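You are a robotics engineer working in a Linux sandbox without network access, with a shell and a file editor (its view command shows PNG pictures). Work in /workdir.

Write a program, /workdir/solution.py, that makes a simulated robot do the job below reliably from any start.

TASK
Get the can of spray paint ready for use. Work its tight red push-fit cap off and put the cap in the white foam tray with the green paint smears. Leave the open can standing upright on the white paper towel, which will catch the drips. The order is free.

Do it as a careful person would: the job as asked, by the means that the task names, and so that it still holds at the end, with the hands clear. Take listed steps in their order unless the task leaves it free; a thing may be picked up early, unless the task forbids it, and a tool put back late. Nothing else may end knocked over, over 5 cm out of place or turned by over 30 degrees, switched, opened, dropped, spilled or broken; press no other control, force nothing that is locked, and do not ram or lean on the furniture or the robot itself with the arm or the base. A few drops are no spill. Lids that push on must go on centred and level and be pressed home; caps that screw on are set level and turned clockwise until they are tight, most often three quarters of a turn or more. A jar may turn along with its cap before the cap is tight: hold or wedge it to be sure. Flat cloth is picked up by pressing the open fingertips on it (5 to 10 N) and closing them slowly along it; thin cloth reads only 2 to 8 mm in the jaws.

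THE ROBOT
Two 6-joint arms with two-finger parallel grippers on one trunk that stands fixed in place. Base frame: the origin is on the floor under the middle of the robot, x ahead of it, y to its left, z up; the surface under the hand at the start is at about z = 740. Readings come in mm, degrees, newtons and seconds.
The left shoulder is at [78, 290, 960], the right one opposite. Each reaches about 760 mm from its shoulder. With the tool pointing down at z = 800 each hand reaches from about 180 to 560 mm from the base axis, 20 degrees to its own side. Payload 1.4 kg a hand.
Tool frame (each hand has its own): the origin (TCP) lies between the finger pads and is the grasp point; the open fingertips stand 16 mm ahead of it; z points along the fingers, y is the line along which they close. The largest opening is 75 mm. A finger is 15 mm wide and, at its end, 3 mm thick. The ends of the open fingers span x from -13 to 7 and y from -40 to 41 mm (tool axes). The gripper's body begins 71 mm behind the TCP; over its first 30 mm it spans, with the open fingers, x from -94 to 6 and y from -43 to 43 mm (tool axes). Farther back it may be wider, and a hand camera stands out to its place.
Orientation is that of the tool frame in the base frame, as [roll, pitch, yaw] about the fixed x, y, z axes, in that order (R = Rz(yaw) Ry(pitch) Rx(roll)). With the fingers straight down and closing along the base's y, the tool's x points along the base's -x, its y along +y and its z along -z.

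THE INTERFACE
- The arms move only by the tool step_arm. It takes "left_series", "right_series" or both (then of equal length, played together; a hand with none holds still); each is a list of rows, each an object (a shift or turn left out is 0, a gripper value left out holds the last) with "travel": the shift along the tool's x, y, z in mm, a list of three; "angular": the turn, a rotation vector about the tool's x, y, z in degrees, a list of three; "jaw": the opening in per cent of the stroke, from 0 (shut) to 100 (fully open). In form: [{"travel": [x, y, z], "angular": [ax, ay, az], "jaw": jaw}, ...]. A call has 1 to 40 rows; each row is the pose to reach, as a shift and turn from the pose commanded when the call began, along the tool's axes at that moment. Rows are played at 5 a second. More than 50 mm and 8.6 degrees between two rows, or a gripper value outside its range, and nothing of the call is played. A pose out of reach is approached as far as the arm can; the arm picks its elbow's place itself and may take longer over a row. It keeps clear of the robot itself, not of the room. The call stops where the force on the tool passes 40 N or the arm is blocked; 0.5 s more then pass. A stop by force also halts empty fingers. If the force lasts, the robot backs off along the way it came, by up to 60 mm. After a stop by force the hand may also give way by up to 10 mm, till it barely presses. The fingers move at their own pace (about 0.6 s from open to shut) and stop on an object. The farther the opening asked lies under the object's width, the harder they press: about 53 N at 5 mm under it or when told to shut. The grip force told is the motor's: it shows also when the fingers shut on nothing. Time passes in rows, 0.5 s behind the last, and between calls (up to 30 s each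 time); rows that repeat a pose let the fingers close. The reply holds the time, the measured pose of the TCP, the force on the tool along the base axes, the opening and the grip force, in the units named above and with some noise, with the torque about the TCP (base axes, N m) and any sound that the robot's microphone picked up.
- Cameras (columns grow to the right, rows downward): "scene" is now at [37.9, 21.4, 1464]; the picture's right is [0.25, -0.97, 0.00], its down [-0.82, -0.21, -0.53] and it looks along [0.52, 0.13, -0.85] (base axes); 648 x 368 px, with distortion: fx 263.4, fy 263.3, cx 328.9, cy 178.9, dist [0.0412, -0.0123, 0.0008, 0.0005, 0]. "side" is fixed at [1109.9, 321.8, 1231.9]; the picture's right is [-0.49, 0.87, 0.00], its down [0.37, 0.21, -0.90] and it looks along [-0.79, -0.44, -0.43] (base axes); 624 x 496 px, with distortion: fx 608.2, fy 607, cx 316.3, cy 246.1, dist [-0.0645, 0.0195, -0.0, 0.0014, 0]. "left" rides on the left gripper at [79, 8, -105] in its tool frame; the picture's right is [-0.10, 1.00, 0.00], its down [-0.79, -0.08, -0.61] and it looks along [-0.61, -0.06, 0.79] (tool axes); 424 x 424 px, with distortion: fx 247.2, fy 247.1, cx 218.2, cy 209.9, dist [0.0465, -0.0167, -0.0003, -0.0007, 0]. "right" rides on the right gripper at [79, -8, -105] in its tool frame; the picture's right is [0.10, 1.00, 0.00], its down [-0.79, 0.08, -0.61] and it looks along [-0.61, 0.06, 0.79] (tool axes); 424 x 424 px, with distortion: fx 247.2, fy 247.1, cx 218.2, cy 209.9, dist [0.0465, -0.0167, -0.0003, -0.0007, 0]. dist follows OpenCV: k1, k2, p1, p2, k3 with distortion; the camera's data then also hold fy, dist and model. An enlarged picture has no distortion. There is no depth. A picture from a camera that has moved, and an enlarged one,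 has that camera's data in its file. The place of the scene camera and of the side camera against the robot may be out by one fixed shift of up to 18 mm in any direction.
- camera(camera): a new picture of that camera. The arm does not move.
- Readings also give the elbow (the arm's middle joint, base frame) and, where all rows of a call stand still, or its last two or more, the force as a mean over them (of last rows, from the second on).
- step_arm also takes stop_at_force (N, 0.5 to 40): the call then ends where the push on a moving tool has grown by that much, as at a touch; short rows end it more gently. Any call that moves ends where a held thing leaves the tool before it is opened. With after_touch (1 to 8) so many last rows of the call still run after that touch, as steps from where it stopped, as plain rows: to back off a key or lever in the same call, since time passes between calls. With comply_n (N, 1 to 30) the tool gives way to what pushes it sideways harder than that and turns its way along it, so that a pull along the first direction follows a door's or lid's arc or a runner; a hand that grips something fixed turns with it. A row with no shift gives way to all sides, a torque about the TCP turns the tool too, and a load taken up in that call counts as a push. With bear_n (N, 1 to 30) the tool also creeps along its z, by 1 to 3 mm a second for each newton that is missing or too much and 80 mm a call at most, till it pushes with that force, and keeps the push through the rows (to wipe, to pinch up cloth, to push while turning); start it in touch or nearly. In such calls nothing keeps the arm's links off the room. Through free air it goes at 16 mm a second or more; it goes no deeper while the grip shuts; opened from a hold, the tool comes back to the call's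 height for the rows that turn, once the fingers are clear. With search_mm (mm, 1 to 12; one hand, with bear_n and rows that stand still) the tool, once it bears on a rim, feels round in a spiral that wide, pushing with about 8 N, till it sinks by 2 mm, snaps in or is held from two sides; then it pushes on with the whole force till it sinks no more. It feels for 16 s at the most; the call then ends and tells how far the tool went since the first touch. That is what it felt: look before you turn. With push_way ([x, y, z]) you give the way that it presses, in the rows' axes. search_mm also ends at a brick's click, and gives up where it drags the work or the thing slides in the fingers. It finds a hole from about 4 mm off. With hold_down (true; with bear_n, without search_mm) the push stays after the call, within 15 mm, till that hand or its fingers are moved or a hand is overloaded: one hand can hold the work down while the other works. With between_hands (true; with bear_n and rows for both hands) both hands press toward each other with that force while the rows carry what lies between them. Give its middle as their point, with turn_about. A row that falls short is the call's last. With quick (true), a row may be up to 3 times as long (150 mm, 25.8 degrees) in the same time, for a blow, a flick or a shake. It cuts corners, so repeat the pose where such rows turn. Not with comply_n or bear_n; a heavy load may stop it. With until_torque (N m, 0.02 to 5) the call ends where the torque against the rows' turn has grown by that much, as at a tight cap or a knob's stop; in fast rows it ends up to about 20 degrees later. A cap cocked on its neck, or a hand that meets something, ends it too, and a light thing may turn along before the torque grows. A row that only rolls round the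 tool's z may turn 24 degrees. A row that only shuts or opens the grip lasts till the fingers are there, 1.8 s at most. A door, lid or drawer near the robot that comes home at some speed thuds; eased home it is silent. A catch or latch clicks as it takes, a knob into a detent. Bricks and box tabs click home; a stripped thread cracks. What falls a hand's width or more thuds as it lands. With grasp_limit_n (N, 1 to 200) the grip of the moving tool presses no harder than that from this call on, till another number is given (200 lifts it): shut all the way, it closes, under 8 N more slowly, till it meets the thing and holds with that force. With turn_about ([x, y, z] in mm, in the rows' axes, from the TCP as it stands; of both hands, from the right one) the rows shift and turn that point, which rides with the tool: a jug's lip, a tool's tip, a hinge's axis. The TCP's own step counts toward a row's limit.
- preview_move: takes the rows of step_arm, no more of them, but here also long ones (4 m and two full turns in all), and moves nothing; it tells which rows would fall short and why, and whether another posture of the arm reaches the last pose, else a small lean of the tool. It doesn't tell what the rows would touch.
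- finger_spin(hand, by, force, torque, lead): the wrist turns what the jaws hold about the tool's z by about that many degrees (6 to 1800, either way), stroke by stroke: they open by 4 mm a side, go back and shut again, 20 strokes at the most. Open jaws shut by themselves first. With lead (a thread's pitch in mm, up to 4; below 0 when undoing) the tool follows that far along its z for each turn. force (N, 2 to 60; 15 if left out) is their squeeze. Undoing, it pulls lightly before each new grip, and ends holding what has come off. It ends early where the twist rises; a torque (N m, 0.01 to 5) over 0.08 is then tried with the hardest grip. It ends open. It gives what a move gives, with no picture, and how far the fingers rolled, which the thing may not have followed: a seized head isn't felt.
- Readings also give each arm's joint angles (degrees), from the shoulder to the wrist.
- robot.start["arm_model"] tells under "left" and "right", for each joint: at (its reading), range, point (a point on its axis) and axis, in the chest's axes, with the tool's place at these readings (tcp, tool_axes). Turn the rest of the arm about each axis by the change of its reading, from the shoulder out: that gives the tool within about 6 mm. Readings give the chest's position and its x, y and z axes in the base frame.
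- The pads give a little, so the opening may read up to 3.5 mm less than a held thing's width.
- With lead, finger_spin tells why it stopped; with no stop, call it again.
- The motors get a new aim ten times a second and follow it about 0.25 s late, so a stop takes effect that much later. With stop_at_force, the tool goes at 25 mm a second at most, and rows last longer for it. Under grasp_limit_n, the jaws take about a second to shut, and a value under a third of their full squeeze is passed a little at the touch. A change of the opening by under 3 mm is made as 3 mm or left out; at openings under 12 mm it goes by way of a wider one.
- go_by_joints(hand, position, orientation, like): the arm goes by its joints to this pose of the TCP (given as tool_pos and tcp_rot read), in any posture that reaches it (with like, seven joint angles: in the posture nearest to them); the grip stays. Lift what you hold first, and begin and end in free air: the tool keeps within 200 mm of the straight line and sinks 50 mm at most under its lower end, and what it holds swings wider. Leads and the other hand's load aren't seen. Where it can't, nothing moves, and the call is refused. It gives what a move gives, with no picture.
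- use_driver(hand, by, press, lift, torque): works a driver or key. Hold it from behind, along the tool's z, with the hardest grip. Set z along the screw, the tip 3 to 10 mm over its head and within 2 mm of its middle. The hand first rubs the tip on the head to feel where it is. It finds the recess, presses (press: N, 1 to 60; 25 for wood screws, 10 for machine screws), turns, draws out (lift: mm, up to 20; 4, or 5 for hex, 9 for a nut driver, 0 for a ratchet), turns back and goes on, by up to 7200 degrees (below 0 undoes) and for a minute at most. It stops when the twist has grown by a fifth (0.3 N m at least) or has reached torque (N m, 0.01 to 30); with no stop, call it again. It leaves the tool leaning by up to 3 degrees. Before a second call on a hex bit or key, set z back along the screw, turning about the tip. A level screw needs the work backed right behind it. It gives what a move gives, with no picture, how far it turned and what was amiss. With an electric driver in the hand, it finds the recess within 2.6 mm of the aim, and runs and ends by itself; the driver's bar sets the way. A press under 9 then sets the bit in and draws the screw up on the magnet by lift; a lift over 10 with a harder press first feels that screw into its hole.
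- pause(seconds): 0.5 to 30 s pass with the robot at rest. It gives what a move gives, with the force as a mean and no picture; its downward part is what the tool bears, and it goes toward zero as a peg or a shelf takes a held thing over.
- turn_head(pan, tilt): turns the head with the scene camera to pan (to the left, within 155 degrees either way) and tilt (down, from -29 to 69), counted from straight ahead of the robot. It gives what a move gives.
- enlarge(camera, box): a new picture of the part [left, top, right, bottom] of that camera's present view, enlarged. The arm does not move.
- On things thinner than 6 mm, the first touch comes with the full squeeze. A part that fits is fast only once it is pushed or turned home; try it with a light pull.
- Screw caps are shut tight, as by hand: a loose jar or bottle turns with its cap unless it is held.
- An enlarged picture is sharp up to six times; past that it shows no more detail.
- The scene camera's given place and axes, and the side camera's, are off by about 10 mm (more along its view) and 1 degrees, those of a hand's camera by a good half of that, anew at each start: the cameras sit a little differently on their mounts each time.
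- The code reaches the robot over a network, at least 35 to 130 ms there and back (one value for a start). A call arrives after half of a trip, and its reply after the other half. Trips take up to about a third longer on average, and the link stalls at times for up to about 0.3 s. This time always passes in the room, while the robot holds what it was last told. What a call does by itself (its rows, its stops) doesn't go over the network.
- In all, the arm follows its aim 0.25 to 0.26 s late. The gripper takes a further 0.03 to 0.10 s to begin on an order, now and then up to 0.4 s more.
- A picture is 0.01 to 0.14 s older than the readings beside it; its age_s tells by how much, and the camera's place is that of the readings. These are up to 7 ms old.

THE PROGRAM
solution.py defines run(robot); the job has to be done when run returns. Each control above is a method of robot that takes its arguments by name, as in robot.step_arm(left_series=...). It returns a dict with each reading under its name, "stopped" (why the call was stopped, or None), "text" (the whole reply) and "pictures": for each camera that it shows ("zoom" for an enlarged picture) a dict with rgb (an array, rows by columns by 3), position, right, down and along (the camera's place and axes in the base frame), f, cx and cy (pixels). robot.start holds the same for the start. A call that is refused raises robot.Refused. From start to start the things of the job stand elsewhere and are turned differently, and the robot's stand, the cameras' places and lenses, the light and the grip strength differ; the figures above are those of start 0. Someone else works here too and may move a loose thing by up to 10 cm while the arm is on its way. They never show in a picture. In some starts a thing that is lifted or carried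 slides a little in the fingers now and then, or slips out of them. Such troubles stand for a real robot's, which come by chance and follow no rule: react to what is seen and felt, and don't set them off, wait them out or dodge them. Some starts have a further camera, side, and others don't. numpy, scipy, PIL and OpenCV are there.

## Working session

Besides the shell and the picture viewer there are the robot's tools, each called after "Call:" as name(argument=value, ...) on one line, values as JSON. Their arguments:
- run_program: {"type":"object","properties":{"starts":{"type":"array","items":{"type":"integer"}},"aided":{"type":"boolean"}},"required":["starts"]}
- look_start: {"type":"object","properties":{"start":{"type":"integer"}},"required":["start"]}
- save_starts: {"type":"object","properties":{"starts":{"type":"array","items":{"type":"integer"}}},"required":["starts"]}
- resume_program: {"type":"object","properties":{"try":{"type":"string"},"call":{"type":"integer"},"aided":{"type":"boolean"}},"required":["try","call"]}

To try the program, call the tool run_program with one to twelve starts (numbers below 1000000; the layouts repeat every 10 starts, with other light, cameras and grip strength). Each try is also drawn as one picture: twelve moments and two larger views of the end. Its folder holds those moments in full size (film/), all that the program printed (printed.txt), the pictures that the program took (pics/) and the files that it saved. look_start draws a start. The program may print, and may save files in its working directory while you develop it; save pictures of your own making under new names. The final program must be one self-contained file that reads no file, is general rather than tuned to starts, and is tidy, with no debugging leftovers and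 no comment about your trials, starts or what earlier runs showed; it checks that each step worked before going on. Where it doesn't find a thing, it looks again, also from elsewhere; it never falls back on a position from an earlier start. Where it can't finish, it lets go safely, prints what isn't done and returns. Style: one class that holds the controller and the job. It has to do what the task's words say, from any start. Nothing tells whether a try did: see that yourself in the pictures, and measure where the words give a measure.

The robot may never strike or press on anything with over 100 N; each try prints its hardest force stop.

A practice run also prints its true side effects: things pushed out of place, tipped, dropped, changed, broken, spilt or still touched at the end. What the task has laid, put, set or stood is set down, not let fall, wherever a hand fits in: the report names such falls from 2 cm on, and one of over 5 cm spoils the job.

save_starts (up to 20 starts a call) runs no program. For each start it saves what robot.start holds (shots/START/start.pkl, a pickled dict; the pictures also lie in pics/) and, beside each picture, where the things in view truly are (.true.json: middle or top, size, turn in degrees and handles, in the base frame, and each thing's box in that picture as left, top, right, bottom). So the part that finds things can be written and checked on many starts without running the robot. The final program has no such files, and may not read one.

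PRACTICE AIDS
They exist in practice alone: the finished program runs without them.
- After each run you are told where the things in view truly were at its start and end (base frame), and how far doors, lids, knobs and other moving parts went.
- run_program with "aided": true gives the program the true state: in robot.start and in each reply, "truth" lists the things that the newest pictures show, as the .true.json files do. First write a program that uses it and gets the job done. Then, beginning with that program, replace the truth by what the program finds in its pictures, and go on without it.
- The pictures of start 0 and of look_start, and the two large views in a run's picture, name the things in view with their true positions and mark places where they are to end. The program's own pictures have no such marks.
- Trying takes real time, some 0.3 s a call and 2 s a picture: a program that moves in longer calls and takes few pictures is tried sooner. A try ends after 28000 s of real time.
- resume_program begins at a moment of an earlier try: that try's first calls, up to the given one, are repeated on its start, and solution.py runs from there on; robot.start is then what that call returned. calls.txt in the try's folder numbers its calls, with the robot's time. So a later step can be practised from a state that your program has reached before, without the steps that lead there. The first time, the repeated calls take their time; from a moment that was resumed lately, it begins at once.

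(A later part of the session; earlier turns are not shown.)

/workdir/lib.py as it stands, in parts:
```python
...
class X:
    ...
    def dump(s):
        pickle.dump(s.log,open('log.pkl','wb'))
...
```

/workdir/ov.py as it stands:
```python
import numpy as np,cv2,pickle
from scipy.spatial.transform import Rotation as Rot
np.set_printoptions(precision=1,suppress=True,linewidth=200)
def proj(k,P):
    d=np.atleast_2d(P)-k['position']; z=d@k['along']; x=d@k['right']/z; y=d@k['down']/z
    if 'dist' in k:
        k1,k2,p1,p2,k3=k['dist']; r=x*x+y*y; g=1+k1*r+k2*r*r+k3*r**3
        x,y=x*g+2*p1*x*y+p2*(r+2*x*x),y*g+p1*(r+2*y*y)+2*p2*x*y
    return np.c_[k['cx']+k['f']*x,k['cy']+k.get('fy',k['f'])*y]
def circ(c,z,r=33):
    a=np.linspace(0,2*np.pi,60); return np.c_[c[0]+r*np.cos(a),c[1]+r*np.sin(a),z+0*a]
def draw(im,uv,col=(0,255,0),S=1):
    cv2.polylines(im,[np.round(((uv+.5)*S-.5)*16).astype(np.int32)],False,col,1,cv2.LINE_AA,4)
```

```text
truly, at the end (base frame, mm): spray can middle [600.0, 175.0, 830.0], turned -92.0 degrees; white foam tray middle [330.0, -116.0, 751.0], turned 141.0 degrees; stained paper towel middle [659.0, -88.0, 742.0], its own corners [[685.0, 14.0, 741.0], [554.0, -101.0, 741.0], [633.0, -191.0, 741.0], [764.0, -75.0, 741.0]], 100% lying open; lid middle [600.0, 175.0, 913.0], turned -92.0 degrees; soldering station power button middle [417.0, -534.0, 804.0], slid to -0.0 (shut 0.0, open 2.0); soldering iron lead middle [302.0, -465.0, 748.0]; temperature dial middle [450.0, -492.0, 777.0], turned to 135.0 degrees (shut 0.0, open 270.0); small fluted tube cap middle [760.0, 48.0, 763.0], turned 35.0 degrees; soldering iron middle [354.0, -651.0, 778.0], turned -135.0 degrees; black spare pickup middle [423.0, -330.0, 749.0], turned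 -159.0 degrees; soldering station middle [484.0, -554.0, 789.0], turned -135.0 degrees; small smooth tube cap middle [804.0, 89.0, 755.0], turned 44.0 degrees; large ribbed tube cap middle [753.0, 0.0, 759.0], turned 35.0 degrees; mars black paint tube middle [796.0, 54.0, 757.0], turned -140.0 degrees; turquoise paint tube middle [771.0, 28.0, 747.0], turned -131.0 degrees; light copper paint tube middle [797.0, -3.0, 771.0], turned 35.0 degrees
truly, parts that move: tester power button slides from 0 (shut) to 2 (open) mm: -0 at the start, -0 to -0 on the way, -0 at the end; temperature dial turns from 0 (shut) to 270 (open) degrees: 135 at the start, 135 to 135 on the way, 135 at the end; soldering station power button slides from 0 (shut) to 2 (open) mm: -0 at the start, -0 to -0 on the way, -0 at the end
park left t 2.2 err [-3.5 -1.7 -0.2] [0.2 0.4 0.4] F [-4.4, -3.3, -3.5] gap 75.0 None
park right t 2.2 err [-0.5  0.8 -4. ] [-0.1  0.7 -0.2] F [-0.3, 1.1, -3.8] gap 75.0 None
wall left t 8.0 err [ 2.  -0.2  5.9] [-0.5 -0.6 -0.6] F [-0.9, 0.4, 2.1] gap 75.0 None
wall right t 8.0 err [-2.4 -2.2  9.3] [-0.1 -0.8 -0.2] F [0.2, -0.5, 3.0] gap 75.0 None
jaw left t 9.6 err [ 0.  -0.1 -0.1] [-0.1  0.1 -0. ] F [-0.4, 0.5, 2.1] gap 75.0 None
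jaw right t 9.6 err [0.5 0.2 0.8] [ 0.  -0.2 -0.1] F [-0.4, -0.8, 1.5] gap 75.0 None
jaw left t 12.1 err [ 0.1  0.2 -1.3] [ 0.2 -0.2  0.3] F [-0.9, -0.3, 0.8] gap 38.0 None
jaw right t 12.1 err [ 0.   0.  -0.1] [-0.1 -0.1  0.1] F [-0.1, -1.9, 1.2] gap 38.0 None
jaw left t 14.3 err [-0.1  0.1  0. ] [0.  0.  0.1] F [-0.2, 0.1, 0.0] gap 0.0 None
jaw right t 14.3 err [-0.1  0.1 -0.1] [-0.1  0.1  0. ] F [-0.9, -0.7, 1.1] gap 0.0 None
park left t 17.6 err [ 0.   0.7 -1.9] [ 0.4  0.4 -0.2] F [1.1, -0.8, -0.4] gap 74.5 None
pre right t 20.6 err [-2.7  1.3  0.6] [ 0.4 -0.   0.8] F [-5.3, -5.1, 0.3] gap 74.5 None
pre2 right t 21.9 err [-2.4  0.2 -1. ] [-0.3  0.6 -0.2] F [-4.5, -3.9, 2.9] gap 74.5 None
pre3 right t 23.1 err [2.6 0.5 4.5] [ 0.4 -0.4 -0.2] F [-3.3, -2.9, 4.0] gap 74.5 None
pre right t 24.7 err [ 2.4  1.5 -7.5] [ 0.1 -0.1 -0.1] F [4.4, 3.6, -0.8] gap 74.5 None
park right t 29.1 err [-0.7  0.3  7.9] [-0.1  0.1  0.2] F [-2.7, 1.9, -3.4] gap 74.5 None
cap left t 32.1 err [-1.6  1.4  2.5] [-0.5  0.   0.3] F [-9.0, 2.7, -4.4] gap 74.5 None
cap left t 33.5 err [ 1.  -0.1  5.9] [-0.5 -0.6  0.1] F [-6.2, 1.8, -1.6] gap 74.5 None

start 6: the program ran to its end; ended at 31 s after 30 calls; force stops 0; side effects: none; picture: runs/003_start6/film.png
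truly, at the start (base frame, mm): spray can middle [434.0, 119.0, 830.0], turned -129.0 degrees; white foam tray middle [307.0, -102.0, 751.0], turned -100.0 degrees; stained paper towel middle [659.0, -88.0, 742.0], its own corners [[685.0, 14.0, 741.0], [554.0, -101.0, 741.0], [633.0, -191.0, 741.0], [764.0, -75.0, 741.0]], 100% lying open; black spare pickup middle [423.0, -330.0, 749.0], turned -159.0 degrees; mint spare pickup middle [440.0, -242.0, 749.0], turned -141.0 degrees; cream spare pickup middle [514.0, -239.0, 749.0], turned -118.0 degrees; lid middle [434.0, 119.0, 913.0], turned -129.0 degrees; coil tester middle [560.0, -376.0, 758.0], turned -135.0 degrees; tester power button middle [552.0, -421.0, 776.0], slid to -0.0 (shut 0.0, open 2.0); temperature dial middle [450.0, -492.0, 777.0], turned to 135.0 degrees (shut 0.0, open 270.0); soldering iron lead middle [302.0, -465.0, 748.0]; soldering station power button middle [417.0, -534.0, 804.0], slid to -0.0 (shut 0.0, open 2.0); 9 V cell middle [608.0, -424.0, 773.0], turned -135.0 degrees; soldering station middle [484.0, -554.0, 789.0], turned -135.0 degrees; rinsing glass middle [693.0, -438.0, 786.0], turned -135.0 degrees; soldering iron middle [354.0, -651.0, 778.0], turned -135.0 degrees
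truly, at the end (base frame, mm): spray can middle [434.0, 119.0, 830.0], turned -129.0 degrees; white foam tray middle [307.0, -102.0, 751.0], turned -100.0 degrees; stained paper towel middle [659.0, -88.0, 742.0], its own corners [[685.0, 14.0, 741.0], [554.0, -101.0, 741.0], [633.0, -191.0, 741.0], [764.0, -75.0, 741.0]], 100% lying open; lid middle [434.0, 119.0, 913.0], turned -129.0 degrees; soldering station power button middle [417.0, -534.0, 804.0], slid to -0.0 (shut 0.0, open 2.0); soldering iron lead middle [302.0, -465.0, 748.0]; temperature dial middle [450.0, -492.0, 777.0], turned to 135.0 degrees (shut 0.0, open 270.0); soldering iron middle [354.0, -651.0, 778.0], turned -135.0 degrees; black spare pickup middle [423.0, -330.0, 749.0], turned -159.0 degrees; soldering station middle [484.0, -554.0, 789.0], turned -135.0 degrees; potentiometer in its wooden jig middle [198.0, -651.0, 755.0], turned -149.0 degrees; soldering iron stand middle [359.0, -656.0, 768.0], turned -135.0 degrees; mint spare pickup middle [440.0, -242.0, 749.0], turned -141.0 degrees; tester power button middle [552.0, -421.0, 776.0], slid to -0.0 (shut 0.0, open 2.0); coil tester middle [560.0, -376.0, 758.0], turned -135.0 degrees; cream spare pickup middle [514.0, -239.0, 749.0], turned -118.0 degrees
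truly, parts that move: tester power button slides from 0 (shut) to 2 (open) mm: -0 at the start, -0 to -0 on the way, -0 at the end; temperature dial turns from 0 (shut) to 270 (open) degrees: 135 at the start, 135 to 135 on the way, 135 at the end; soldering station power button slides from 0 (shut) to 2 (open) mm: -0 at the start, -0 to -0 on the way, -0 at the end
park left t 2.4 err [-2.2  0.4  2. ] [0.  0.5 0.1] F [-4.1, -4.1, -4.3] gap 74.9 None
park right t 2.4 err [ 0.6 -0.6 -2.4] [-0.2  0.7 -0.3] F [1.0, 0.6, -2.5] gap 74.9 None
wall left t 8.1 err [ 0.7 -0.5  5.3] [-0.1 -0.8 -0.1] F [-1.3, 0.2, 1.8] gap 74.9 None
wall right t 8.1 err [-1.6 -0.3 10. ] [-0.2 -1.2 -0.4] F [-1.1, -1.1, 3.0] gap 74.9 None
jaw left t 9.7 err [ 0.  -0.1 -0.2] [-0.1  0.1  0. ] F [0.8, 0.9, 2.2] gap 74.9 None
jaw right t 9.7 err [-0.1  0.   0. ] [-0.  -0.   0.1] F [0.9, -1.1, 2.0] gap 74.9 None
jaw left t 11.7 err [-0.5  0.3 -0.4] [ 0.  -0.2  0. ] F [-0.2, -0.6, 1.7] gap 38.0 None
jaw right t 11.7 err [-0.3  0.3  0. ] [0.2 0.1 0.2] F [-0.5, 0.3, 1.6] gap 38.0 None
jaw left t 13.8 err [-0.1  0.2 -0.2] [ 0.  0. -0.] F [-0.2, -0.3, 0.8] gap 0.0 None
jaw right t 13.8 err [ 0.   0.2 -0.1] [-0.1 -0.1  0. ] F [-0.4, -0.9, 1.3] gap 0.0 None
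park left t 17.0 err [ 0.7 -2.5 -3.3] [0.3 0.2 0.1] F [-3.1, -3.0, -3.1] gap 74.9 None
pre right t 19.8 err [-3.3 -3.6 -3. ] [-0.3  0.6  0.4] F [-2.0, -5.1, 2.4] gap 74.9 None
pre2 right t 20.9 err [0.7 2.6 0.4] [0. 0. 0.] F [-2.4, -2.4, 3.5] gap 74.9 None
pre3 right t 22.1 err [0.5 2.8 2.2] [ 0.7 -0.6 -0.1] F [-3.0, -2.9, 2.3] gap 74.9 None
pre right t 23.6 err [ 3.6  1.7 -0.3] [ 0.   0.  -0.1] F [1.8, 2.7, -2.7] gap 74.9 None
park right t 27.4 err [-2.2  1.   1.8] [-0.2  0.3  0.1] F [-2.3, 2.5, -3.9] gap 74.9 None
cap left t 30.0 err [-4.2  4.1 -2.3] [-0.2  1.1 -0.1] F [-2.8, 0.4, -1.8] gap 74.9 None
cap left t 31.3 err [ 5.6 -2.4  6.9] [-0.5 -1.1 -0.1] F [-0.8, 1.5, 1.1] gap 74.9 None

start 7: the program ran to its end; ended at 30 s after 30 calls; force stops 0; side effects: none; picture: runs/003_start7/film.png
truly, at the start (base frame, mm): spray can middle [564.0, 149.0, 830.0], turned -93.0 degrees; white foam tray middle [387.0, -60.0, 751.0], turned 52.0 degrees; stained paper towel middle [765.0, -52.0, 742.0], its own corners [[791.0, 50.0, 741.0], [660.0, -66.0, 741.0], [740.0, -156.0, 741.0], [870.0, -40.0, 741.0]], 100% lying open; soldering iron lead middle [408.0, -430.0, 748.0]; black spare pickup middle [529.0, -294.0, 749.0], turned -159.0 degrees; mint spare pickup middle [546.0, -206.0, 749.0], turned -141.0 degrees; temperature dial middle [556.0, -457.0, 777.0], turned to 135.0 degrees (shut 0.0, open 270.0); soldering station power button middle [523.0, -499.0, 804.0], slid to -0.0 (shut 0.0, open 2.0); cream spare pickup middle [620.0, -204.0, 749.0], turned -118.0 degrees; coil tester middle [666.0, -341.0, 758.0], turned -135.0 degrees; soldering station middle [590.0, -519.0, 789.0], turned -135.0 degrees; soldering iron middle [460.0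, -616.0, 778.0], turned -135.0 degrees; 9 V cell middle [714.0, -389.0, 773.0], turned -135.0 degrees; soldering iron stand middle [465.0, -620.0, 768.0], turned -135.0 degrees; potentiometer in its wooden jig middle [304.0, -615.0, 755.0], turned -149.0 degrees; rinsing glass middle [799.0, -403.0, 786.0], turned -135.0 degrees
truly, at the end (base frame, mm): spray can middle [564.0, 149.0, 830.0], turned -93.0 degrees; white foam tray middle [387.0, -60.0, 751.0], turned 52.0 degrees; stained paper towel middle [765.0, -52.0, 742.0], its own corners [[791.0, 50.0, 741.0], [660.0, -66.0, 741.0], [740.0, -156.0, 741.0], [870.0, -40.0, 741.0]], 100% lying open; lid middle [564.0, 149.0, 913.0], turned -93.0 degrees; soldering iron lead middle [408.0, -430.0, 748.0]; potentiometer in its wooden jig middle [304.0, -615.0, 755.0], turned -149.0 degrees; soldering station power button middle [523.0, -499.0, 804.0], slid to -0.0 (shut 0.0, open 2.0); soldering iron middle [460.0, -616.0, 778.0], turned -135.0 degrees; bottle cap middle [286.0, -732.0, 803.0], turned -110.0 degrees; temperature dial middle [556.0, -457.0, 777.0], turned to 135.0 degrees (shut 0.0, open 270.0); soldering iron stand middle [465.0, -620.0, 768.0], turned -135.0 degrees; green paint dropper bottle middle [286.0, -732.0, 774.0], turned -110.0 degrees; bottle cap middle [223.0, -760.0, 803.0], turned -175.0 degrees; black spare pickup middle [529.0, -294.0, 749.0], turned -159.0 degrees; paint sample board middle [141.0, -686.0, 746.0], turned -126.0 degrees; soldering station middle [590.0, -519.0, 789.0], turned -135.0 degrees
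truly, parts that move: temperature dial turns from 0 (shut) to 270 (open) degrees: 135 at the start, 135 to 135 on the way, 135 at the end; soldering station power button slides from 0 (shut) to 2 (open) mm: -0 at the start, -0 to -0 on the way, -0 at the end; tester power button slides from 0 (shut) to 2 (open) mm: -0 at the start, -0 to -0 on the way, -0 at the end
park left t 2.2 err [-0.8  1.5 -1. ] [-0.2  0.6 -0.1] F [4.9, 3.2, 3.6] gap 74.9 None
park right t 2.2 err [ 0.   0.5 -4.5] [-0.1  0.7 -0.2] F [2.1, 0.0, -0.5] gap 74.9 None
wall left t 7.4 err [ 0.6 -1.   7.5] [ 0.2 -1.  -0.1] F [-0.5, 0.5, 3.2] gap 74.9 None
wall right t 7.4 err [-0.4 -2.  11.3] [-0.3 -1.3 -0.3] F [2.7, -1.5, 3.7] gap 74.9 None
jaw left t 8.9 err [ 0.  -0.1 -0.1] [ 0.  0. -0.] F [-0.1, 0.7, 1.6] gap 74.9 None
jaw right t 8.9 err [-0.1  0.  -0.2] [-0.   0.  -0.1] F [0.1, 0.3, 2.0] gap 74.9 None
jaw left t 10.8 err [-0.1  0.2 -0.2] [-0.  -0.   0.1] F [-0.8, 0.5, 1.3] gap 37.9 None
jaw right t 10.8 err [-0.1  0.2  0.2] [ 0.1 -0.   0.2] F [0.1, -0.2, 2.5] gap 37.9 None
jaw left t 12.8 err [ 0.1 -0.4 -0.2] [-0.1  0.1 -0.1] F [-0.3, 1.1, 2.2] gap 0.0 None
jaw right t 12.8 err [ 0.1  0.2 -0.5] [-0.1  0.1  0. ] F [-0.6, -0.2, 0.5] gap 0.0 None
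park left t 15.9 err [-0.2 -0.6 -3.4] [0.6 0.1 0.4] F [-2.5, -2.6, -2.4] gap 74.9 None
pre right t 18.6 err [-4.5 -0.4 -2.8] [0.1 0.6 0.2] F [-3.8, -4.0, -0.5] gap 74.9 None
pre2 right t 19.7 err [-1.7  0.9  0.2] [-0.2  0.6  0.2] F [-3.8, -3.4, 2.7] gap 74.9 None
pre3 right t 20.7 err [1.6 3.3 7. ] [ 1.1 -1.  -0.1] F [-4.3, -4.5, 2.1] gap 74.9 None
pre right t 22.1 err [ 4.4  3.4 -4.9] [-0.4  0.1 -0.1] F [4.0, 3.8, -0.5] gap 74.9 None
park right t 26.2 err [-2.8 -0.9  3.3] [-0.3  0.1 -0.1] F [-3.2, 2.6, -4.2] gap 74.9 None
cap left t 29.2 err [-5.7  1.7  1.1] [-0.7  0.5  0.2] F [-5.1, 1.3, -3.2] gap 74.9 None
cap left t 30.4 err [ 1.2 -0.4  1.9] [-0.1 -0.1 -0.3] F [-4.8, 1.6, -1.1] gap 74.9 None

start 8: the program ran to its end; ended at 30 s after 30 calls; force stops 0; side effects: none; picture: runs/003_start8/film.png
truly, at the start (base frame, mm): spray can middle [607.0, 23.0, 830.0], turned -113.0 degrees; white foam tray middle [344.0, -102.0, 751.0], turned 55.0 degrees; stained paper towel middle [694.0, -123.0, 742.0], its own corners [[721.0, -21.0, 741.0], [589.0, -137.0, 741.0], [669.0, -226.0, 741.0], [800.0, -110.0, 741.0]], 100% lying open; mint spare pickup middle [476.0, -277.0, 749.0], turned -141.0 degrees; lid middle [607.0, 23.0, 913.0], turned -113.0 degrees; black spare pickup middle [459.0, -365.0, 749.0], turned -159.0 degrees; cream spare pickup middle [549.0, -274.0, 749.0], turned -118.0 degrees; soldering iron lead middle [338.0, -501.0, 748.0]
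truly, at the end (base frame, mm): spray can middle [607.0, 23.0, 830.0], turned -113.0 degrees; white foam tray middle [344.0, -102.0, 751.0], turned 55.0 degrees; stained paper towel middle [694.0, -123.0, 742.0], its own corners [[721.0, -21.0, 741.0], [589.0, -137.0, 741.0], [669.0, -226.0, 741.0], [800.0, -110.0, 741.0]], 100% lying open; lid middle [607.0, 23.0, 913.0], turned -113.0 degrees; soldering iron lead middle [338.0, -501.0, 748.0]; small fluted tube cap middle [795.0, 13.0, 763.0], turned 35.0 degrees; soldering station power button middle [452.0, -569.0, 804.0], slid to -0.0 (shut 0.0, open 2.0); large ribbed tube cap middle [789.0, -35.0, 759.0], turned 35.0 degrees; black spare pickup middle [459.0, -365.0, 749.0], turned -159.0 degrees; temperature dial middle [485.0, -527.0, 777.0], turned to 135.0 degrees (shut 0.0, open 270.0); turquoise paint tube middle [806.0, -7.0, 747.0], turned -131.0 degrees; light copper paint tube middle [832.0, -38.0, 771.0], turned 35.0 degrees; mars black paint tube middle [831.0, 19.0, 757.0], turned -140.0 degrees; small smooth tube cap middle [840.0, 54.0, 755.0], turned 44.0 degrees; soldering iron middle [390.0, -687.0, 778.0], turned -135.0 degrees; mint spare pickup middle [476.0, -277.0, 749.0], turned -141.0 degrees
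truly, parts that move: soldering station power button slides from 0 (shut) to 2 (open) mm: -0 at the start, -0 to -0 on the way, -0 at the end; temperature dial turns from 0 (shut) to 270 (open) degrees: 135 at the start, 135 to 135 on the way, 135 at the end; tester power button slides from 0 (shut) to 2 (open) mm: -0 at the start, -0 to -0 on the way, -0 at the end
park left t 3.0 err [-2.7 -2.6 -1.4] [-0.1  0.2  0.1] F [-4.3, -4.0, -3.4] gap 74.9 None
park right t 3.0 err [-3.2  1.6 -1.7] [-0.2  0.4  0. ] F [-4.4, 3.9, -4.3] gap 74.9 None
wall left t 8.1 err [3.1 2.6 6.4] [-0.1 -0.9 -0.1] F [-0.3, 1.1, 2.4] gap 74.9 None
wall right t 8.1 err [ 2.3 -3.6  7.5] [-0.2 -0.7 -0.6] F [-1.9, 0.5, 0.5] gap 74.9 None
jaw left t 9.7 err [ 0.3 -0.4 -0.1] [ 0.   0.  -0.1] F [-0.1, 1.0, 2.3] gap 74.9 None
jaw right t 9.7 err [-0.1  0.   0. ] [0. 0. 0.] F [-1.5, -0.7, 1.4] gap 74.9 None
jaw left t 11.6 err [-0.1  0.3 -0.2] [-0.   0.   0.1] F [-0.6, 0.1, 2.7] gap 38.2 None
jaw right t 11.6 err [-0.3  0.2 -0.4] [0.2 0.2 0.2] F [-1.2, -0.6, 0.4] gap 38.2 None
jaw left t 13.4 err [ 0.  -0.3 -0.2] [ 0.  -0.  -0.1] F [-0.9, 0.8, 1.4] gap 0.0 None
jaw right t 13.4 err [0.2 0.2 0.3] [-0.1 -0.2  0. ] F [0.1, -1.1, 0.7] gap 0.0 None
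park left t 16.4 err [-1.3 -1.9 -1.3] [0.3 0.6 0.1] F [-5.1, -4.0, -4.5] gap 74.9 None
pre right t 18.6 err [-3.7 -0.7 -2.1] [-0.2  0.5  0.9] F [-3.7, -2.2, 1.5] gap 74.9 None
pre2 right t 19.6 err [1.5 0.1 1.5] [ 0.2 -0.2 -0.1] F [-3.9, -2.5, 3.2] gap 74.9 None
pre3 right t 20.6 err [1.8 1.6 3.8] [ 0.5 -0.8 -0.4] F [-4.6, -4.0, 0.5] gap 74.9 None
pre right t 22.0 err [ 4.7  1.2 -3.8] [-0.1  0.4 -0.1] F [3.8, 3.0, -0.8] gap 74.9 None
park right t 25.6 err [-3.5  0.1  1.5] [-0.3  0.1  0.1] F [-2.7, 2.7, -3.1] gap 74.9 None
cap left t 29.1 err [-2.   6.5 -0.7] [0.1 0.5 0.5] F [-8.3, 3.3, -3.1] gap 74.9 None
cap left t 30.4 err [-1.1 -3.4  2.9] [-0.4 -0.2 -0.6] F [-7.6, 4.7, -2.1] gap 74.9 None

start 9: the program ran to its end; ended at 32 s after 30 calls; force stops 0; side effects: none; picture: runs/003_start9/film.png
truly, at the start (base frame, mm): spray can middle [664.0, 80.0, 830.0], turned 83.0 degrees; white foam tray middle [367.0, -161.0, 751.0], turned 38.0 degrees; stained paper towel middle [729.0, -88.0, 742.0], its own corners [[756.0, 14.0, 741.0], [625.0, -101.0, 741.0], [704.0, -191.0, 741.0], [835.0, -75.0, 741.0]], 100% lying open; mint spare pickup middle [511.0, -242.0, 749.0], turned -141.0 degrees; black spare pickup middle [494.0, -330.0, 749.0], turned -159.0 degrees
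truly, at the end (base frame, mm): spray can middle [664.0, 80.0, 830.0], turned 83.0 degrees; white foam tray middle [367.0, -161.0, 751.0], turned 38.0 degrees; stained paper towel middle [729.0, -88.0, 742.0], its own corners [[756.0, 14.0, 741.0], [625.0, -101.0, 741.0], [704.0, -191.0, 741.0], [835.0, -75.0, 741.0]], 100% lying open; lid middle [664.0, 80.0, 913.0], turned 83.0 degrees; small fluted tube cap middle [830.0, 48.0, 763.0], turned 35.0 degrees; soldering iron lead middle [373.0, -465.0, 748.0]; large ribbed tube cap middle [824.0, 0.0, 759.0], turned 35.0 degrees; soldering station power button middle [487.0, -534.0, 804.0], slid to -0.0 (shut 0.0, open 2.0); turquoise paint tube middle [842.0, 28.0, 747.0], turned -131.0 degrees; light copper paint tube middle [867.0, -3.0, 771.0], turned 35.0 degrees; small smooth tube cap middle [875.0, 89.0, 755.0], turned 44.0 degrees; mars black paint tube middle [867.0, 54.0, 757.0], turned -140.0 degrees; soldering iron middle [425.0, -651.0, 778.0], turned -135.0 degrees; temperature dial middle [520.0, -492.0, 777.0], turned to 135.0 degrees (shut 0.0, open 270.0); potentiometer in its wooden jig middle [269.0, -651.0, 755.0], turned -149.0 degrees; sap green paint tube middle [911.0, 52.0, 748.0], turned 44.0 degrees
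truly, parts that move: soldering station power button slides from 0 (shut) to 2 (open) mm: -0 at the start, -0 to -0 on the way, -0 at the end; temperature dial turns from 0 (shut) to 270 (open) degrees: 135 at the start, 135 to 135 on the way, 135 at the end; tester power button slides from 0 (shut) to 2 (open) mm: -0 at the start, -0 to -0 on the way, -0 at the end
park left t 3.0 err [-0.1  0.3 -1.5] [-0.2  0.5  0. ] F [2.1, 3.2, 1.9] gap 75.0 None
park right t 3.0 err [-2.9  1.6  1.7] [ 0.1  0.7 -0. ] F [-3.6, 2.9, -4.4] gap 75.0 None
wall left t 8.5 err [-2.  -0.1  7.2] [-0.1 -0.7  0.1] F [-1.7, 1.0, 1.7] gap 75.0 None
wall right t 8.5 err [ 3.4 -4.1  3.8] [-0.5 -1.3 -0.4] F [0.5, -0.4, 3.5] gap 75.0 None
jaw left t 10.0 err [-0.1  0.  -0.1] [ 0.  -0.  -0.1] F [-2.0, -0.2, 1.6] gap 75.0 None
jaw right t 10.0 err [0.1 0.  0.1] [-0. -0.  0.] F [0.3, -0.5, 1.2] gap 75.0 None
jaw left t 11.9 err [ 0.   0.2 -0.1] [-0. -0.  0.] F [-0.3, -0.5, 0.5] gap 38.0 None
jaw right t 11.9 err [-0.3  0.  -0.8] [ 0.1 -0.   0.1] F [-0.3, -0.4, 2.1] gap 38.0 None
jaw left t 14.0 err [ 0.3  0.4 -0.6] [0.2 0.  0.1] F [0.3, 0.0, 1.6] gap 0.0 None
jaw right t 14.0 err [ 0.2  0.5 -1.1] [0.1 0.2 0.1] F [0.8, -0.8, 1.9] gap 0.0 None
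park left t 17.1 err [ 1.4 -1.9 -2.8] [ 0.2  0.3 -0. ] F [-0.5, -2.3, -3.2] gap 74.7 None
pre right t 19.7 err [-5.2  1.2 -1.2] [-0.2  0.6  0.6] F [-6.0, -4.3, 1.0] gap 74.7 None
pre2 right t 20.9 err [0.  0.4 1.2] [-0.1  0.3 -0.1] F [-0.5, -0.2, 0.9] gap 74.7 None
pre3 right t 21.9 err [0.5 1.  5.4] [ 0.7 -1.  -0.2] F [-7.5, -4.7, 2.1] gap 74.7 None
pre right t 23.4 err [ 2.9  1.9 -6.8] [-0.1  0.4 -0.2] F [6.1, 3.7, -1.4] gap 74.7 None
park right t 27.6 err [0.7 0.8 1.4] [ 0.2 -0.1  0.1] F [-3.4, 1.4, -2.3] gap 74.7 None
cap left t 31.0 err [-4.4  2.4  0.7] [-0.5  0.2  0.5] F [-7.4, 2.1, -2.8] gap 74.7 None
cap left t 32.2 err [ 1.4 -1.   5.4] [ 0.  -0.5 -0.2] F [-7.9, 3.4, -1.7] gap 74.7 None
```

```bash
cd /workdir; cat > data.py <<'E'
import pickle,glob,numpy as np,cv2
from scipy.spatial.transform import Rotation as Rot
def load(run):
    L=pickle.load(open(run+'/log.pkl','rb')); out=[]; truth={}
    for tag,r in L:
        if 'right_tool_pos' in r: last=r
        for t in r.get('truth') or []: truth[t['name']]=t
        if tag!='start':
            for c,k in r['pictures'].items(): out.append(dict(tag=tag,cam=c,k=k,last=last,truth=dict(truth)))
    return out
def pose(r,h): return np.array(r[h+'_tool_pos']),Rot.from_euler('xyz',r[h+'_tcp_rot'],degrees=True).as_matrix()
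def tile(ims,cols,scale=1,out='v/a.png'):
    H=max(i.shape[0] for i in ims); W=max(i.shape[1] for i in ims); n=-(-len(ims)//cols)
    im=np.zeros((H*n,W*cols,3),np.uint8)
    for j,i in enumerate(ims): im[j//cols*H:j//cols*H+i.shape[0],j%cols*W:j%cols*W+i.shape[1]]=i
    cv2.imwrite(out,cv2.resize(im,None,fx=scale,fy=scale,interpolation=cv2.INTER_AREA)[...,::-1])
E
python3 -c "
from data import *
ims=[]
for s in (0,1,3,5,7):
    D=load(f'runs/003_start{s}')
    ims+=[d['k']['rgb'] for d in D if d['tag']=='calL'][:1]+[d['k']['rgb'] for d in D if d['tag'] in('bodyR','capL')]
tile(ims,6,.58)
"
```

```text
(no output)
```

View /workdir/v/a.png

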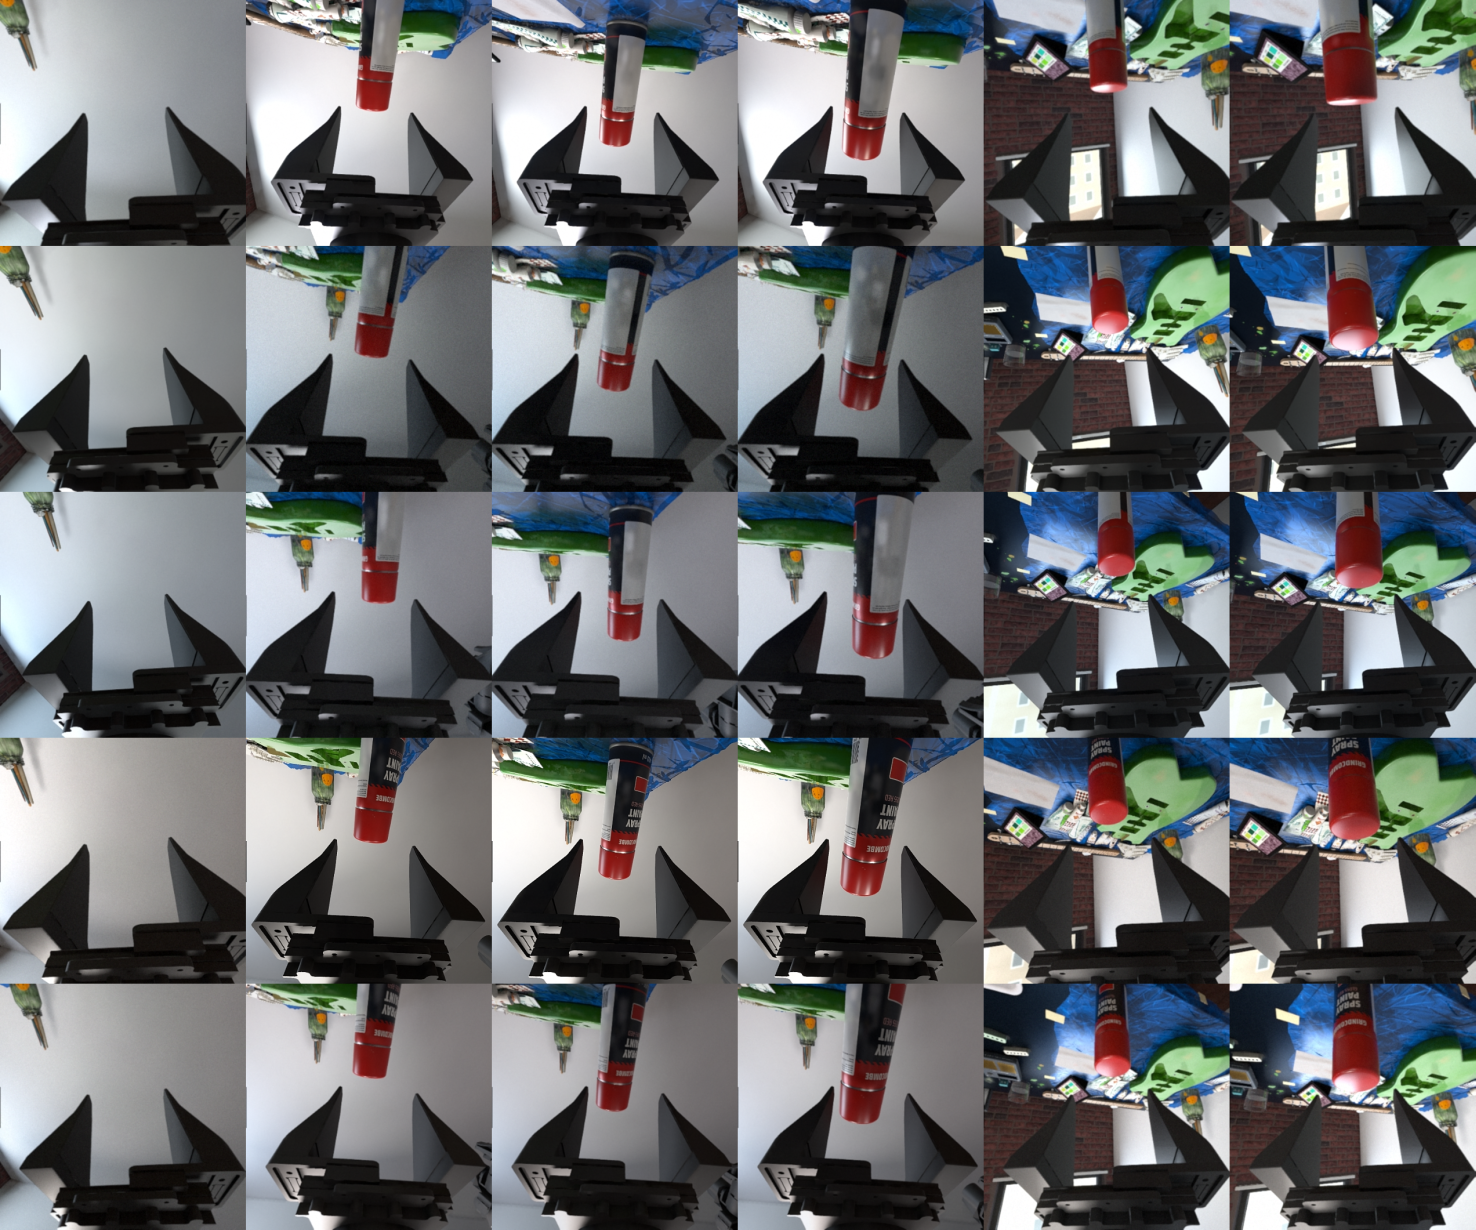

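```bash
cd /workdir; python3 -c "
from data import *
D=load('runs/003_start7')
ims=[]
for d in [d for d in D if d['tag']=='calR'][:2]:
    im=cv2.resize((255*(d['k']['rgb'][160:400]/255.)**.5).astype(np.uint8),None,fx=3,fy=3,interpolation=cv2.INTER_CUBIC)
    for u in range(0,424,20): cv2.putText(im,str(u),(u*3,12),0,.4,(255,0,0)); cv2.line(im,(u*3+1,14),(u*3+1,22),(255,0,0))
    for v in range(180,400,20): cv2.putText(im,str(v),(10,(v-160)*3),0,.4,(255,0,0)); cv2.line(im,(0,(v-160)*3+1),(10,(v-160)*3+1),(255,0,0))
    ims.append(im)
tile(ims,1,.85)
"
```

```text
(no output)
```

View /workdir/v/a.png

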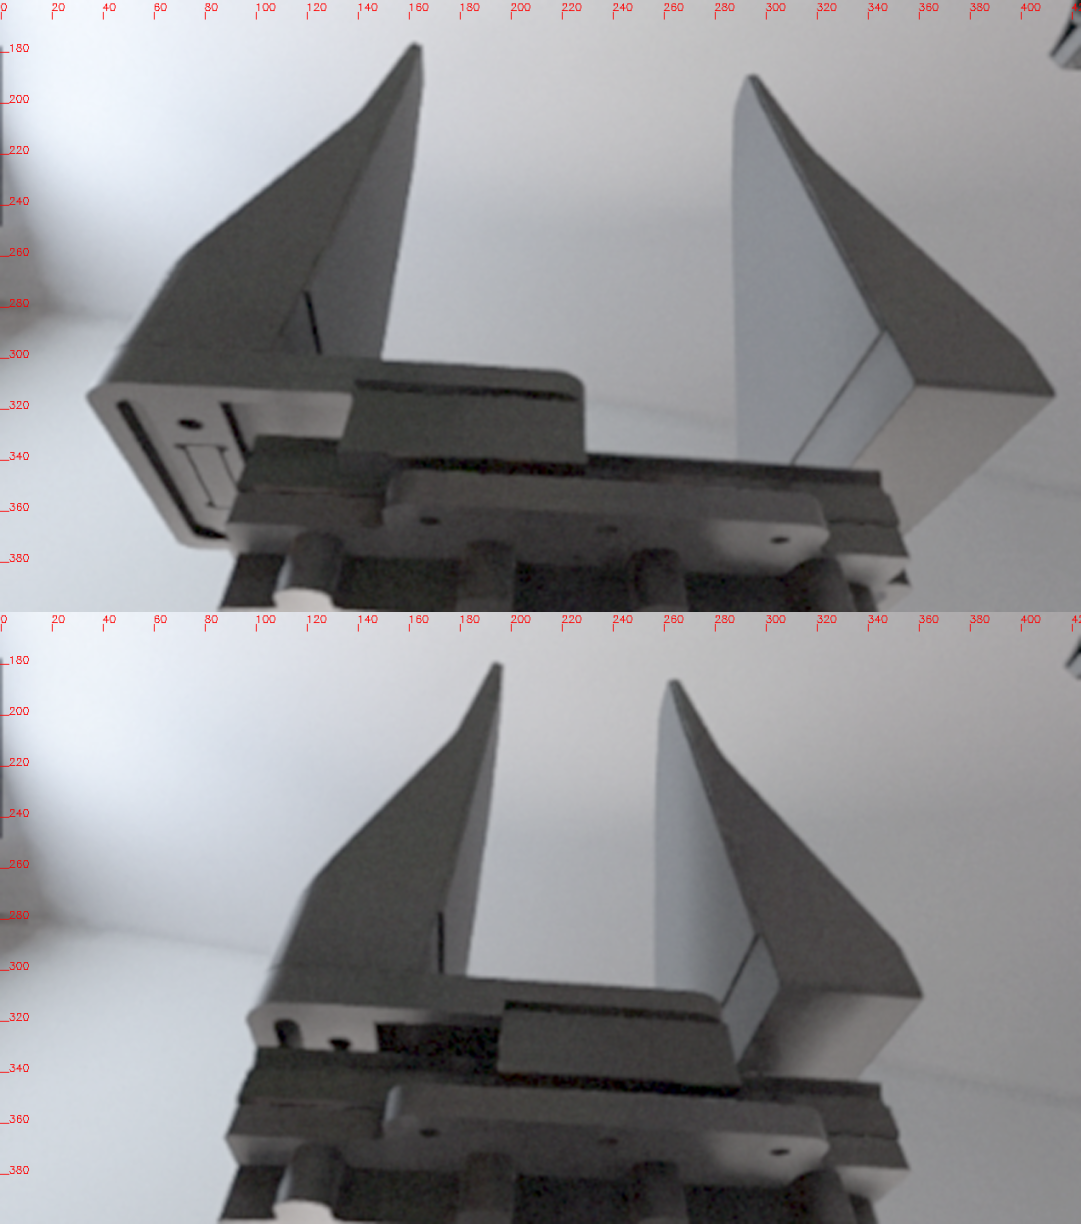

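```bash
cd /workdir; cat > ba.py <<'E'
from data import *
from ov import proj,draw
from scipy.optimize import least_squares
from scipy.ndimage import map_coordinates,gaussian_filter
np.set_printoptions(precision=2,suppress=True,linewidth=200)
obs=[];cams=[]
for s in range(10):
    D=load(f'runs/003_start{s}')
    for h,tag in(('left','calL'),('right','calR')):
        ds=[d for d in D if d['tag']==tag][:2]
        p,R=pose(ds[0]['last'],h);k=dict(ds[0]['k'])
        k['position']=R.T@(k['position']-p)
        for a in('right','down','along'):k[a]=R.T@k[a]
        cams.append((h,k,s))
        for d in ds: obs.append((len(cams)-1,d['last'][h+'_finger_gap']/2,gaussian_filter(d['k']['rgb'].mean(2),.7),d['k']['rgb']))
print(np.mean([c[1]['position'] for c in cams if c[0]=='left'],0),np.mean([c[1]['position'] for c in cams if c[0]=='right'],0))
def moved(k,x):
    k=dict(k);A=np.c_[k['right'],k['down'],k['along']];k['position']=k['position']+A@x[:3]
    A=A@Rot.from_rotvec(x[3:],degrees=True).as_matrix();k['right'],k['down'],k['along']=A.T;return k
def ray(k,u,v):
    x=cv2.undistortPoints(np.array([[[u,v]]],float),np.array([[k['f'],0,k['cx']],[0,k['fy'],k['cy']],[0,0,1]]),k['dist'])[0,0]
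    return x[0]*k['right']+x[1]*k['down']+k['along']
k=cams[15][1]
def tri(a,b,sg):
    r1,r2=ray(k,*a),ray(k,*b);t=np.linalg.lstsq(np.c_[r1,-r2],np.array([0,sg*18.5,0]),rcond=None)[0]
    return k['position']+t[0]*r1-[0,sg*37.45,0]
A=[tri(a,b,-1) for a,b in(((163.1,177.3),(195,180)),((141,204),(179.6,207.5)),((72.5,261),(123.5,265)))]
B=[tri(a,b,1) for a,b in(((295.3,189.4),(264.3,186.7)),((318.4,218.8),(283,215)),((400,293),(353,289.4)))]
print(np.array(A),np.array(B))
off=np.array([7,0,16])-(A[0]+B[0])/2; print('off',off)
k=dict(k);k['position']=k['position']+off
def pl(a,sg):
    r=ray(k,*a);return k['position']+r*(sg*37.45-k['position'][1])/r[1]-[0,sg*37.45,0]
M=np.array([[A[0]+off+[0,-1,0],A[1]+off],[A[1]+off,A[2]+off],[pl((166,191),-1),pl((152,285),-1)],
            [B[0]+off+[0,1,0],B[1]+off],[B[1]+off,B[2]+off],[pl((288,205),1),pl((289,300),1)]])
print(M.reshape(6,6));M0=M.copy()
SG=np.array([-1,-1,-1,1,1,1]);T=np.linspace(.15,.85,12)
def pts(M,h,g,t=T):
    P=M[:,0,None]+(M[:,1]-M[:,0])[:,None]*t[None,:,None];P=P.copy();P[...,1]+=SG[:,None]*g
    if h=='left':P[...,1]*=-1
    return P
def uvn(M,ci,x,g):
    h,k,_=cams[ci];uv=proj(moved(k,x),pts(M,h,g).reshape(-1,3)).reshape(6,-1,2)
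    d=np.gradient(uv,axis=1);d/=np.linalg.norm(d,axis=2,keepdims=True);n=np.stack([-d[...,1],d[...,0]],-1)
    n*=(np.array([1,1,-1,-1,-1,1])*(1 if h=='right' else -1))[:,None,None]
    return uv,n
def grad(im,uv,n,o):
    f=lambda q:map_coordinates(im,[q[...,1],q[...,0]],order=1,mode='nearest')
    q=uv[...,None,:]+n[...,None,:]*o[:,None]
    return f(q+n[...,None,:])-f(q-n[...,None,:])
X=np.zeros((20,6))
for ci in range(20):
    best=[]
    o=obs[2*ci];im=gaussian_filter(o[2],1.5)
    for a in range(-10,11,2):
      for b in range(-10,11,2):
        for c in range(-21,22,3):
            x=np.array([a,b,c,0,0,0.]);uv,n=uvn(M,ci,x,o[1]);best.append((np.sqrt(np.maximum(grad(im,uv,n,np.zeros(1)),0)).sum(),a,b,c))
    X[ci,:3]=max(best)[1:]
for it,w in enumerate((8,5,3,3)):
    E=[]
    for ci,g,im,_ in obs:
        uv,n=uvn(M,ci,X[ci],g);o=np.arange(-w,w+.01,.1);G=grad(im,uv,n,o);Gp=np.maximum(G-.6*G.max(-1,keepdims=True),0)
        E.append((uv+n*((Gp*o).sum(-1)/(Gp.sum(-1)+1e-9))[...,None],G.max(-1)>8))
    def f(z):
        M=z[:36].reshape(6,2,3);X=z[36:].reshape(20,6);r=[]
        for (ci,g,_,_),(e,ok) in zip(obs,E):
            uv,n=uvn(M,ci,X[ci],g);r.append((((e-uv)*n).sum(-1)*ok).ravel()/.5)
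        d=M0[:,1]-M0[:,0];d/=np.linalg.norm(d,axis=1)[:,None]
        tip=(M[0,0]+M[3,0])/2
        return np.concatenate(r+[(X/[4,4,8,.6,.6,.6]).ravel(),((M-M0)*d[:,None]).sum(-1).ravel(),(M-M0).ravel()/10,(tip-[7,0,16])*10])
    r=least_squares(f,np.r_[M.ravel(),X.ravel()],loss='soft_l1',max_nfev=12)
    M=r.x[:36].reshape(6,2,3);X=r.x[36:].reshape(20,6);print(it,np.std(r.fun[:40*72])*.5,np.median(abs(r.fun[:40*72]))*.5)
print(M.reshape(6,6).round(1).tolist());print(X);print(X.mean(0),X.std(0))
pickle.dump((M,X),open('ba.pkl','wb'))
ims=[]
for ci,g,_,rgb in obs[:12]:
    im=cv2.resize(rgb[150:330],None,fx=1.7,fy=1.7)
    for u in uvn(M,ci,X[ci],g)[0]:draw(im,u-[0,150],S=1.7)
    ims.append(im)
tile(ims[::2],2)
E
time python3 ba.py
```

```text
[  78.69    7.64 -104.95] [  79.11   -7.88 -104.76]
[[  3.04   5.84  21.3 ]
 [  4.66   0.38  -7.8 ]
 [  1.74 -16.53 -41.95]] [[  3.97   8.65  18.45]
 [  2.66  14.81  -6.3 ]
 [  1.21  33.76 -47.11]]
off [ 3.49 -7.24 -3.87]
[[  6.53  -2.4   17.43   8.16  -6.86 -11.68]
 [  8.16  -6.86 -11.68   5.23 -23.77 -45.83]
 [ -2.71   0.    17.17 -29.06   0.   -30.69]
 [  7.47   2.4   14.57   6.15   7.57 -10.18]
 [  6.15   7.57 -10.18   4.7   26.52 -50.98]
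 [ -3.74   0.    14.02 -38.29   0.   -28.91]]
0 0.5018783681557742 0.2116431250679368
1 0.19665894094394637 0.07395109273099748
2 0.15494849235327476 0.07440296713833466
3 0.14744360258695777 0.07184950144536989
[[7.1, -2.3, 17.4, 7.1, -7.4, -11.6], [7.3, -6.9, -11.6, 7.2, -21.8, -47.0], [-2.1, 0.1, 16.8, -39.4, -1.7, -25.0], [6.9, 2.3, 14.6, 6.8, 6.9, -10.4], [6.9, 6.3, -10.8, 7.0, 23.8, -52.3], [-4.3, -0.7, 14.5, -41.5, 1.3, -26.3]]
[[ -0.11  -4.24   6.54   0.57   0.72  -0.48]
 [ -3.02  -0.79 -14.16   0.48   0.15  -0.14]
 [  1.07   0.11  -0.68  -0.06  -0.07   0.18]
 [  0.82  -5.77  -0.44  -0.2    0.18   0.5 ]
 [ -1.22   3.6   -2.73  -0.1    0.24   0.26]
 [  0.67  -1.04  -2.9   -0.2    0.01  -0.34]
 [ -1.84   0.68  -4.48   0.2    0.58   0.36]
 [ -2.05   0.47   3.56  -0.68   0.51  -0.32]
 [ -6.2    4.23  -7.08   0.06   0.49  -0.3 ]
 [ -0.55  -0.91  -5.78   0.09  -0.03   0.17]
 [ -1.04   1.39   7.22   0.07   0.5   -0.2 ]
 [ -2.32   0.98  -3.66  -0.39   0.01   0.01]
 [ -4.69  -3.44  -1.78   0.39   0.54  -0.07]
 [  2.23  -2.66  13.26   0.24  -0.06  -0.39]
 [  0.26  -0.9   -5.59   0.22   0.09  -0.45]
 [ -6.22   0.58  -7.26  -0.07  -0.31  -0.54]
 [  5.1    0.1   -2.94   0.37  -0.1   -0.15]
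 [ -3.46  -2.    -4.17  -0.29   0.34  -0.01]
 [ -1.3   -6.43  -8.24   0.29  -0.48  -0.75]
 [ -2.62   3.52   6.93  -0.67   0.34   0.4 ]]
[-1.32 -0.63 -1.72  0.02  0.18 -0.11] [2.67 2.81 6.28 0.34 0.31 0.33]
real	0m16.738s
user	0m20.578s
sys	0m0.120s
```

```bash
cd /workdir; python3 -c "
from data import *
D=load('runs/003_start5');D2=load('runs/003_start1');D3=load('runs/003_start0')
ims=[cv2.resize([d for d in D if d['tag']=='bodyR'][2]['k']['rgb'][100:290,150:300],None,fx=3,fy=3,interpolation=cv2.INTER_CUBIC),
cv2.resize([d for d in D2 if d['tag']=='capL'][1]['k']['rgb'][0:190,140:290],None,fx=3,fy=3,interpolation=cv2.INTER_CUBIC),
cv2.resize(cv2.imread('runs/002_start2/pics/015_zoom.png')[115:400,330:555,::-1],None,fx=2,fy=2,interpolation=cv2.INTER_CUBIC)]
tile(ims,3)
tile([d['k']['rgb'] for s in range(10) for d in load(f'runs/003_start{s}') if d['tag']=='zall'],3,.75,'v/b.png')
"
```

```text
(no output)
```

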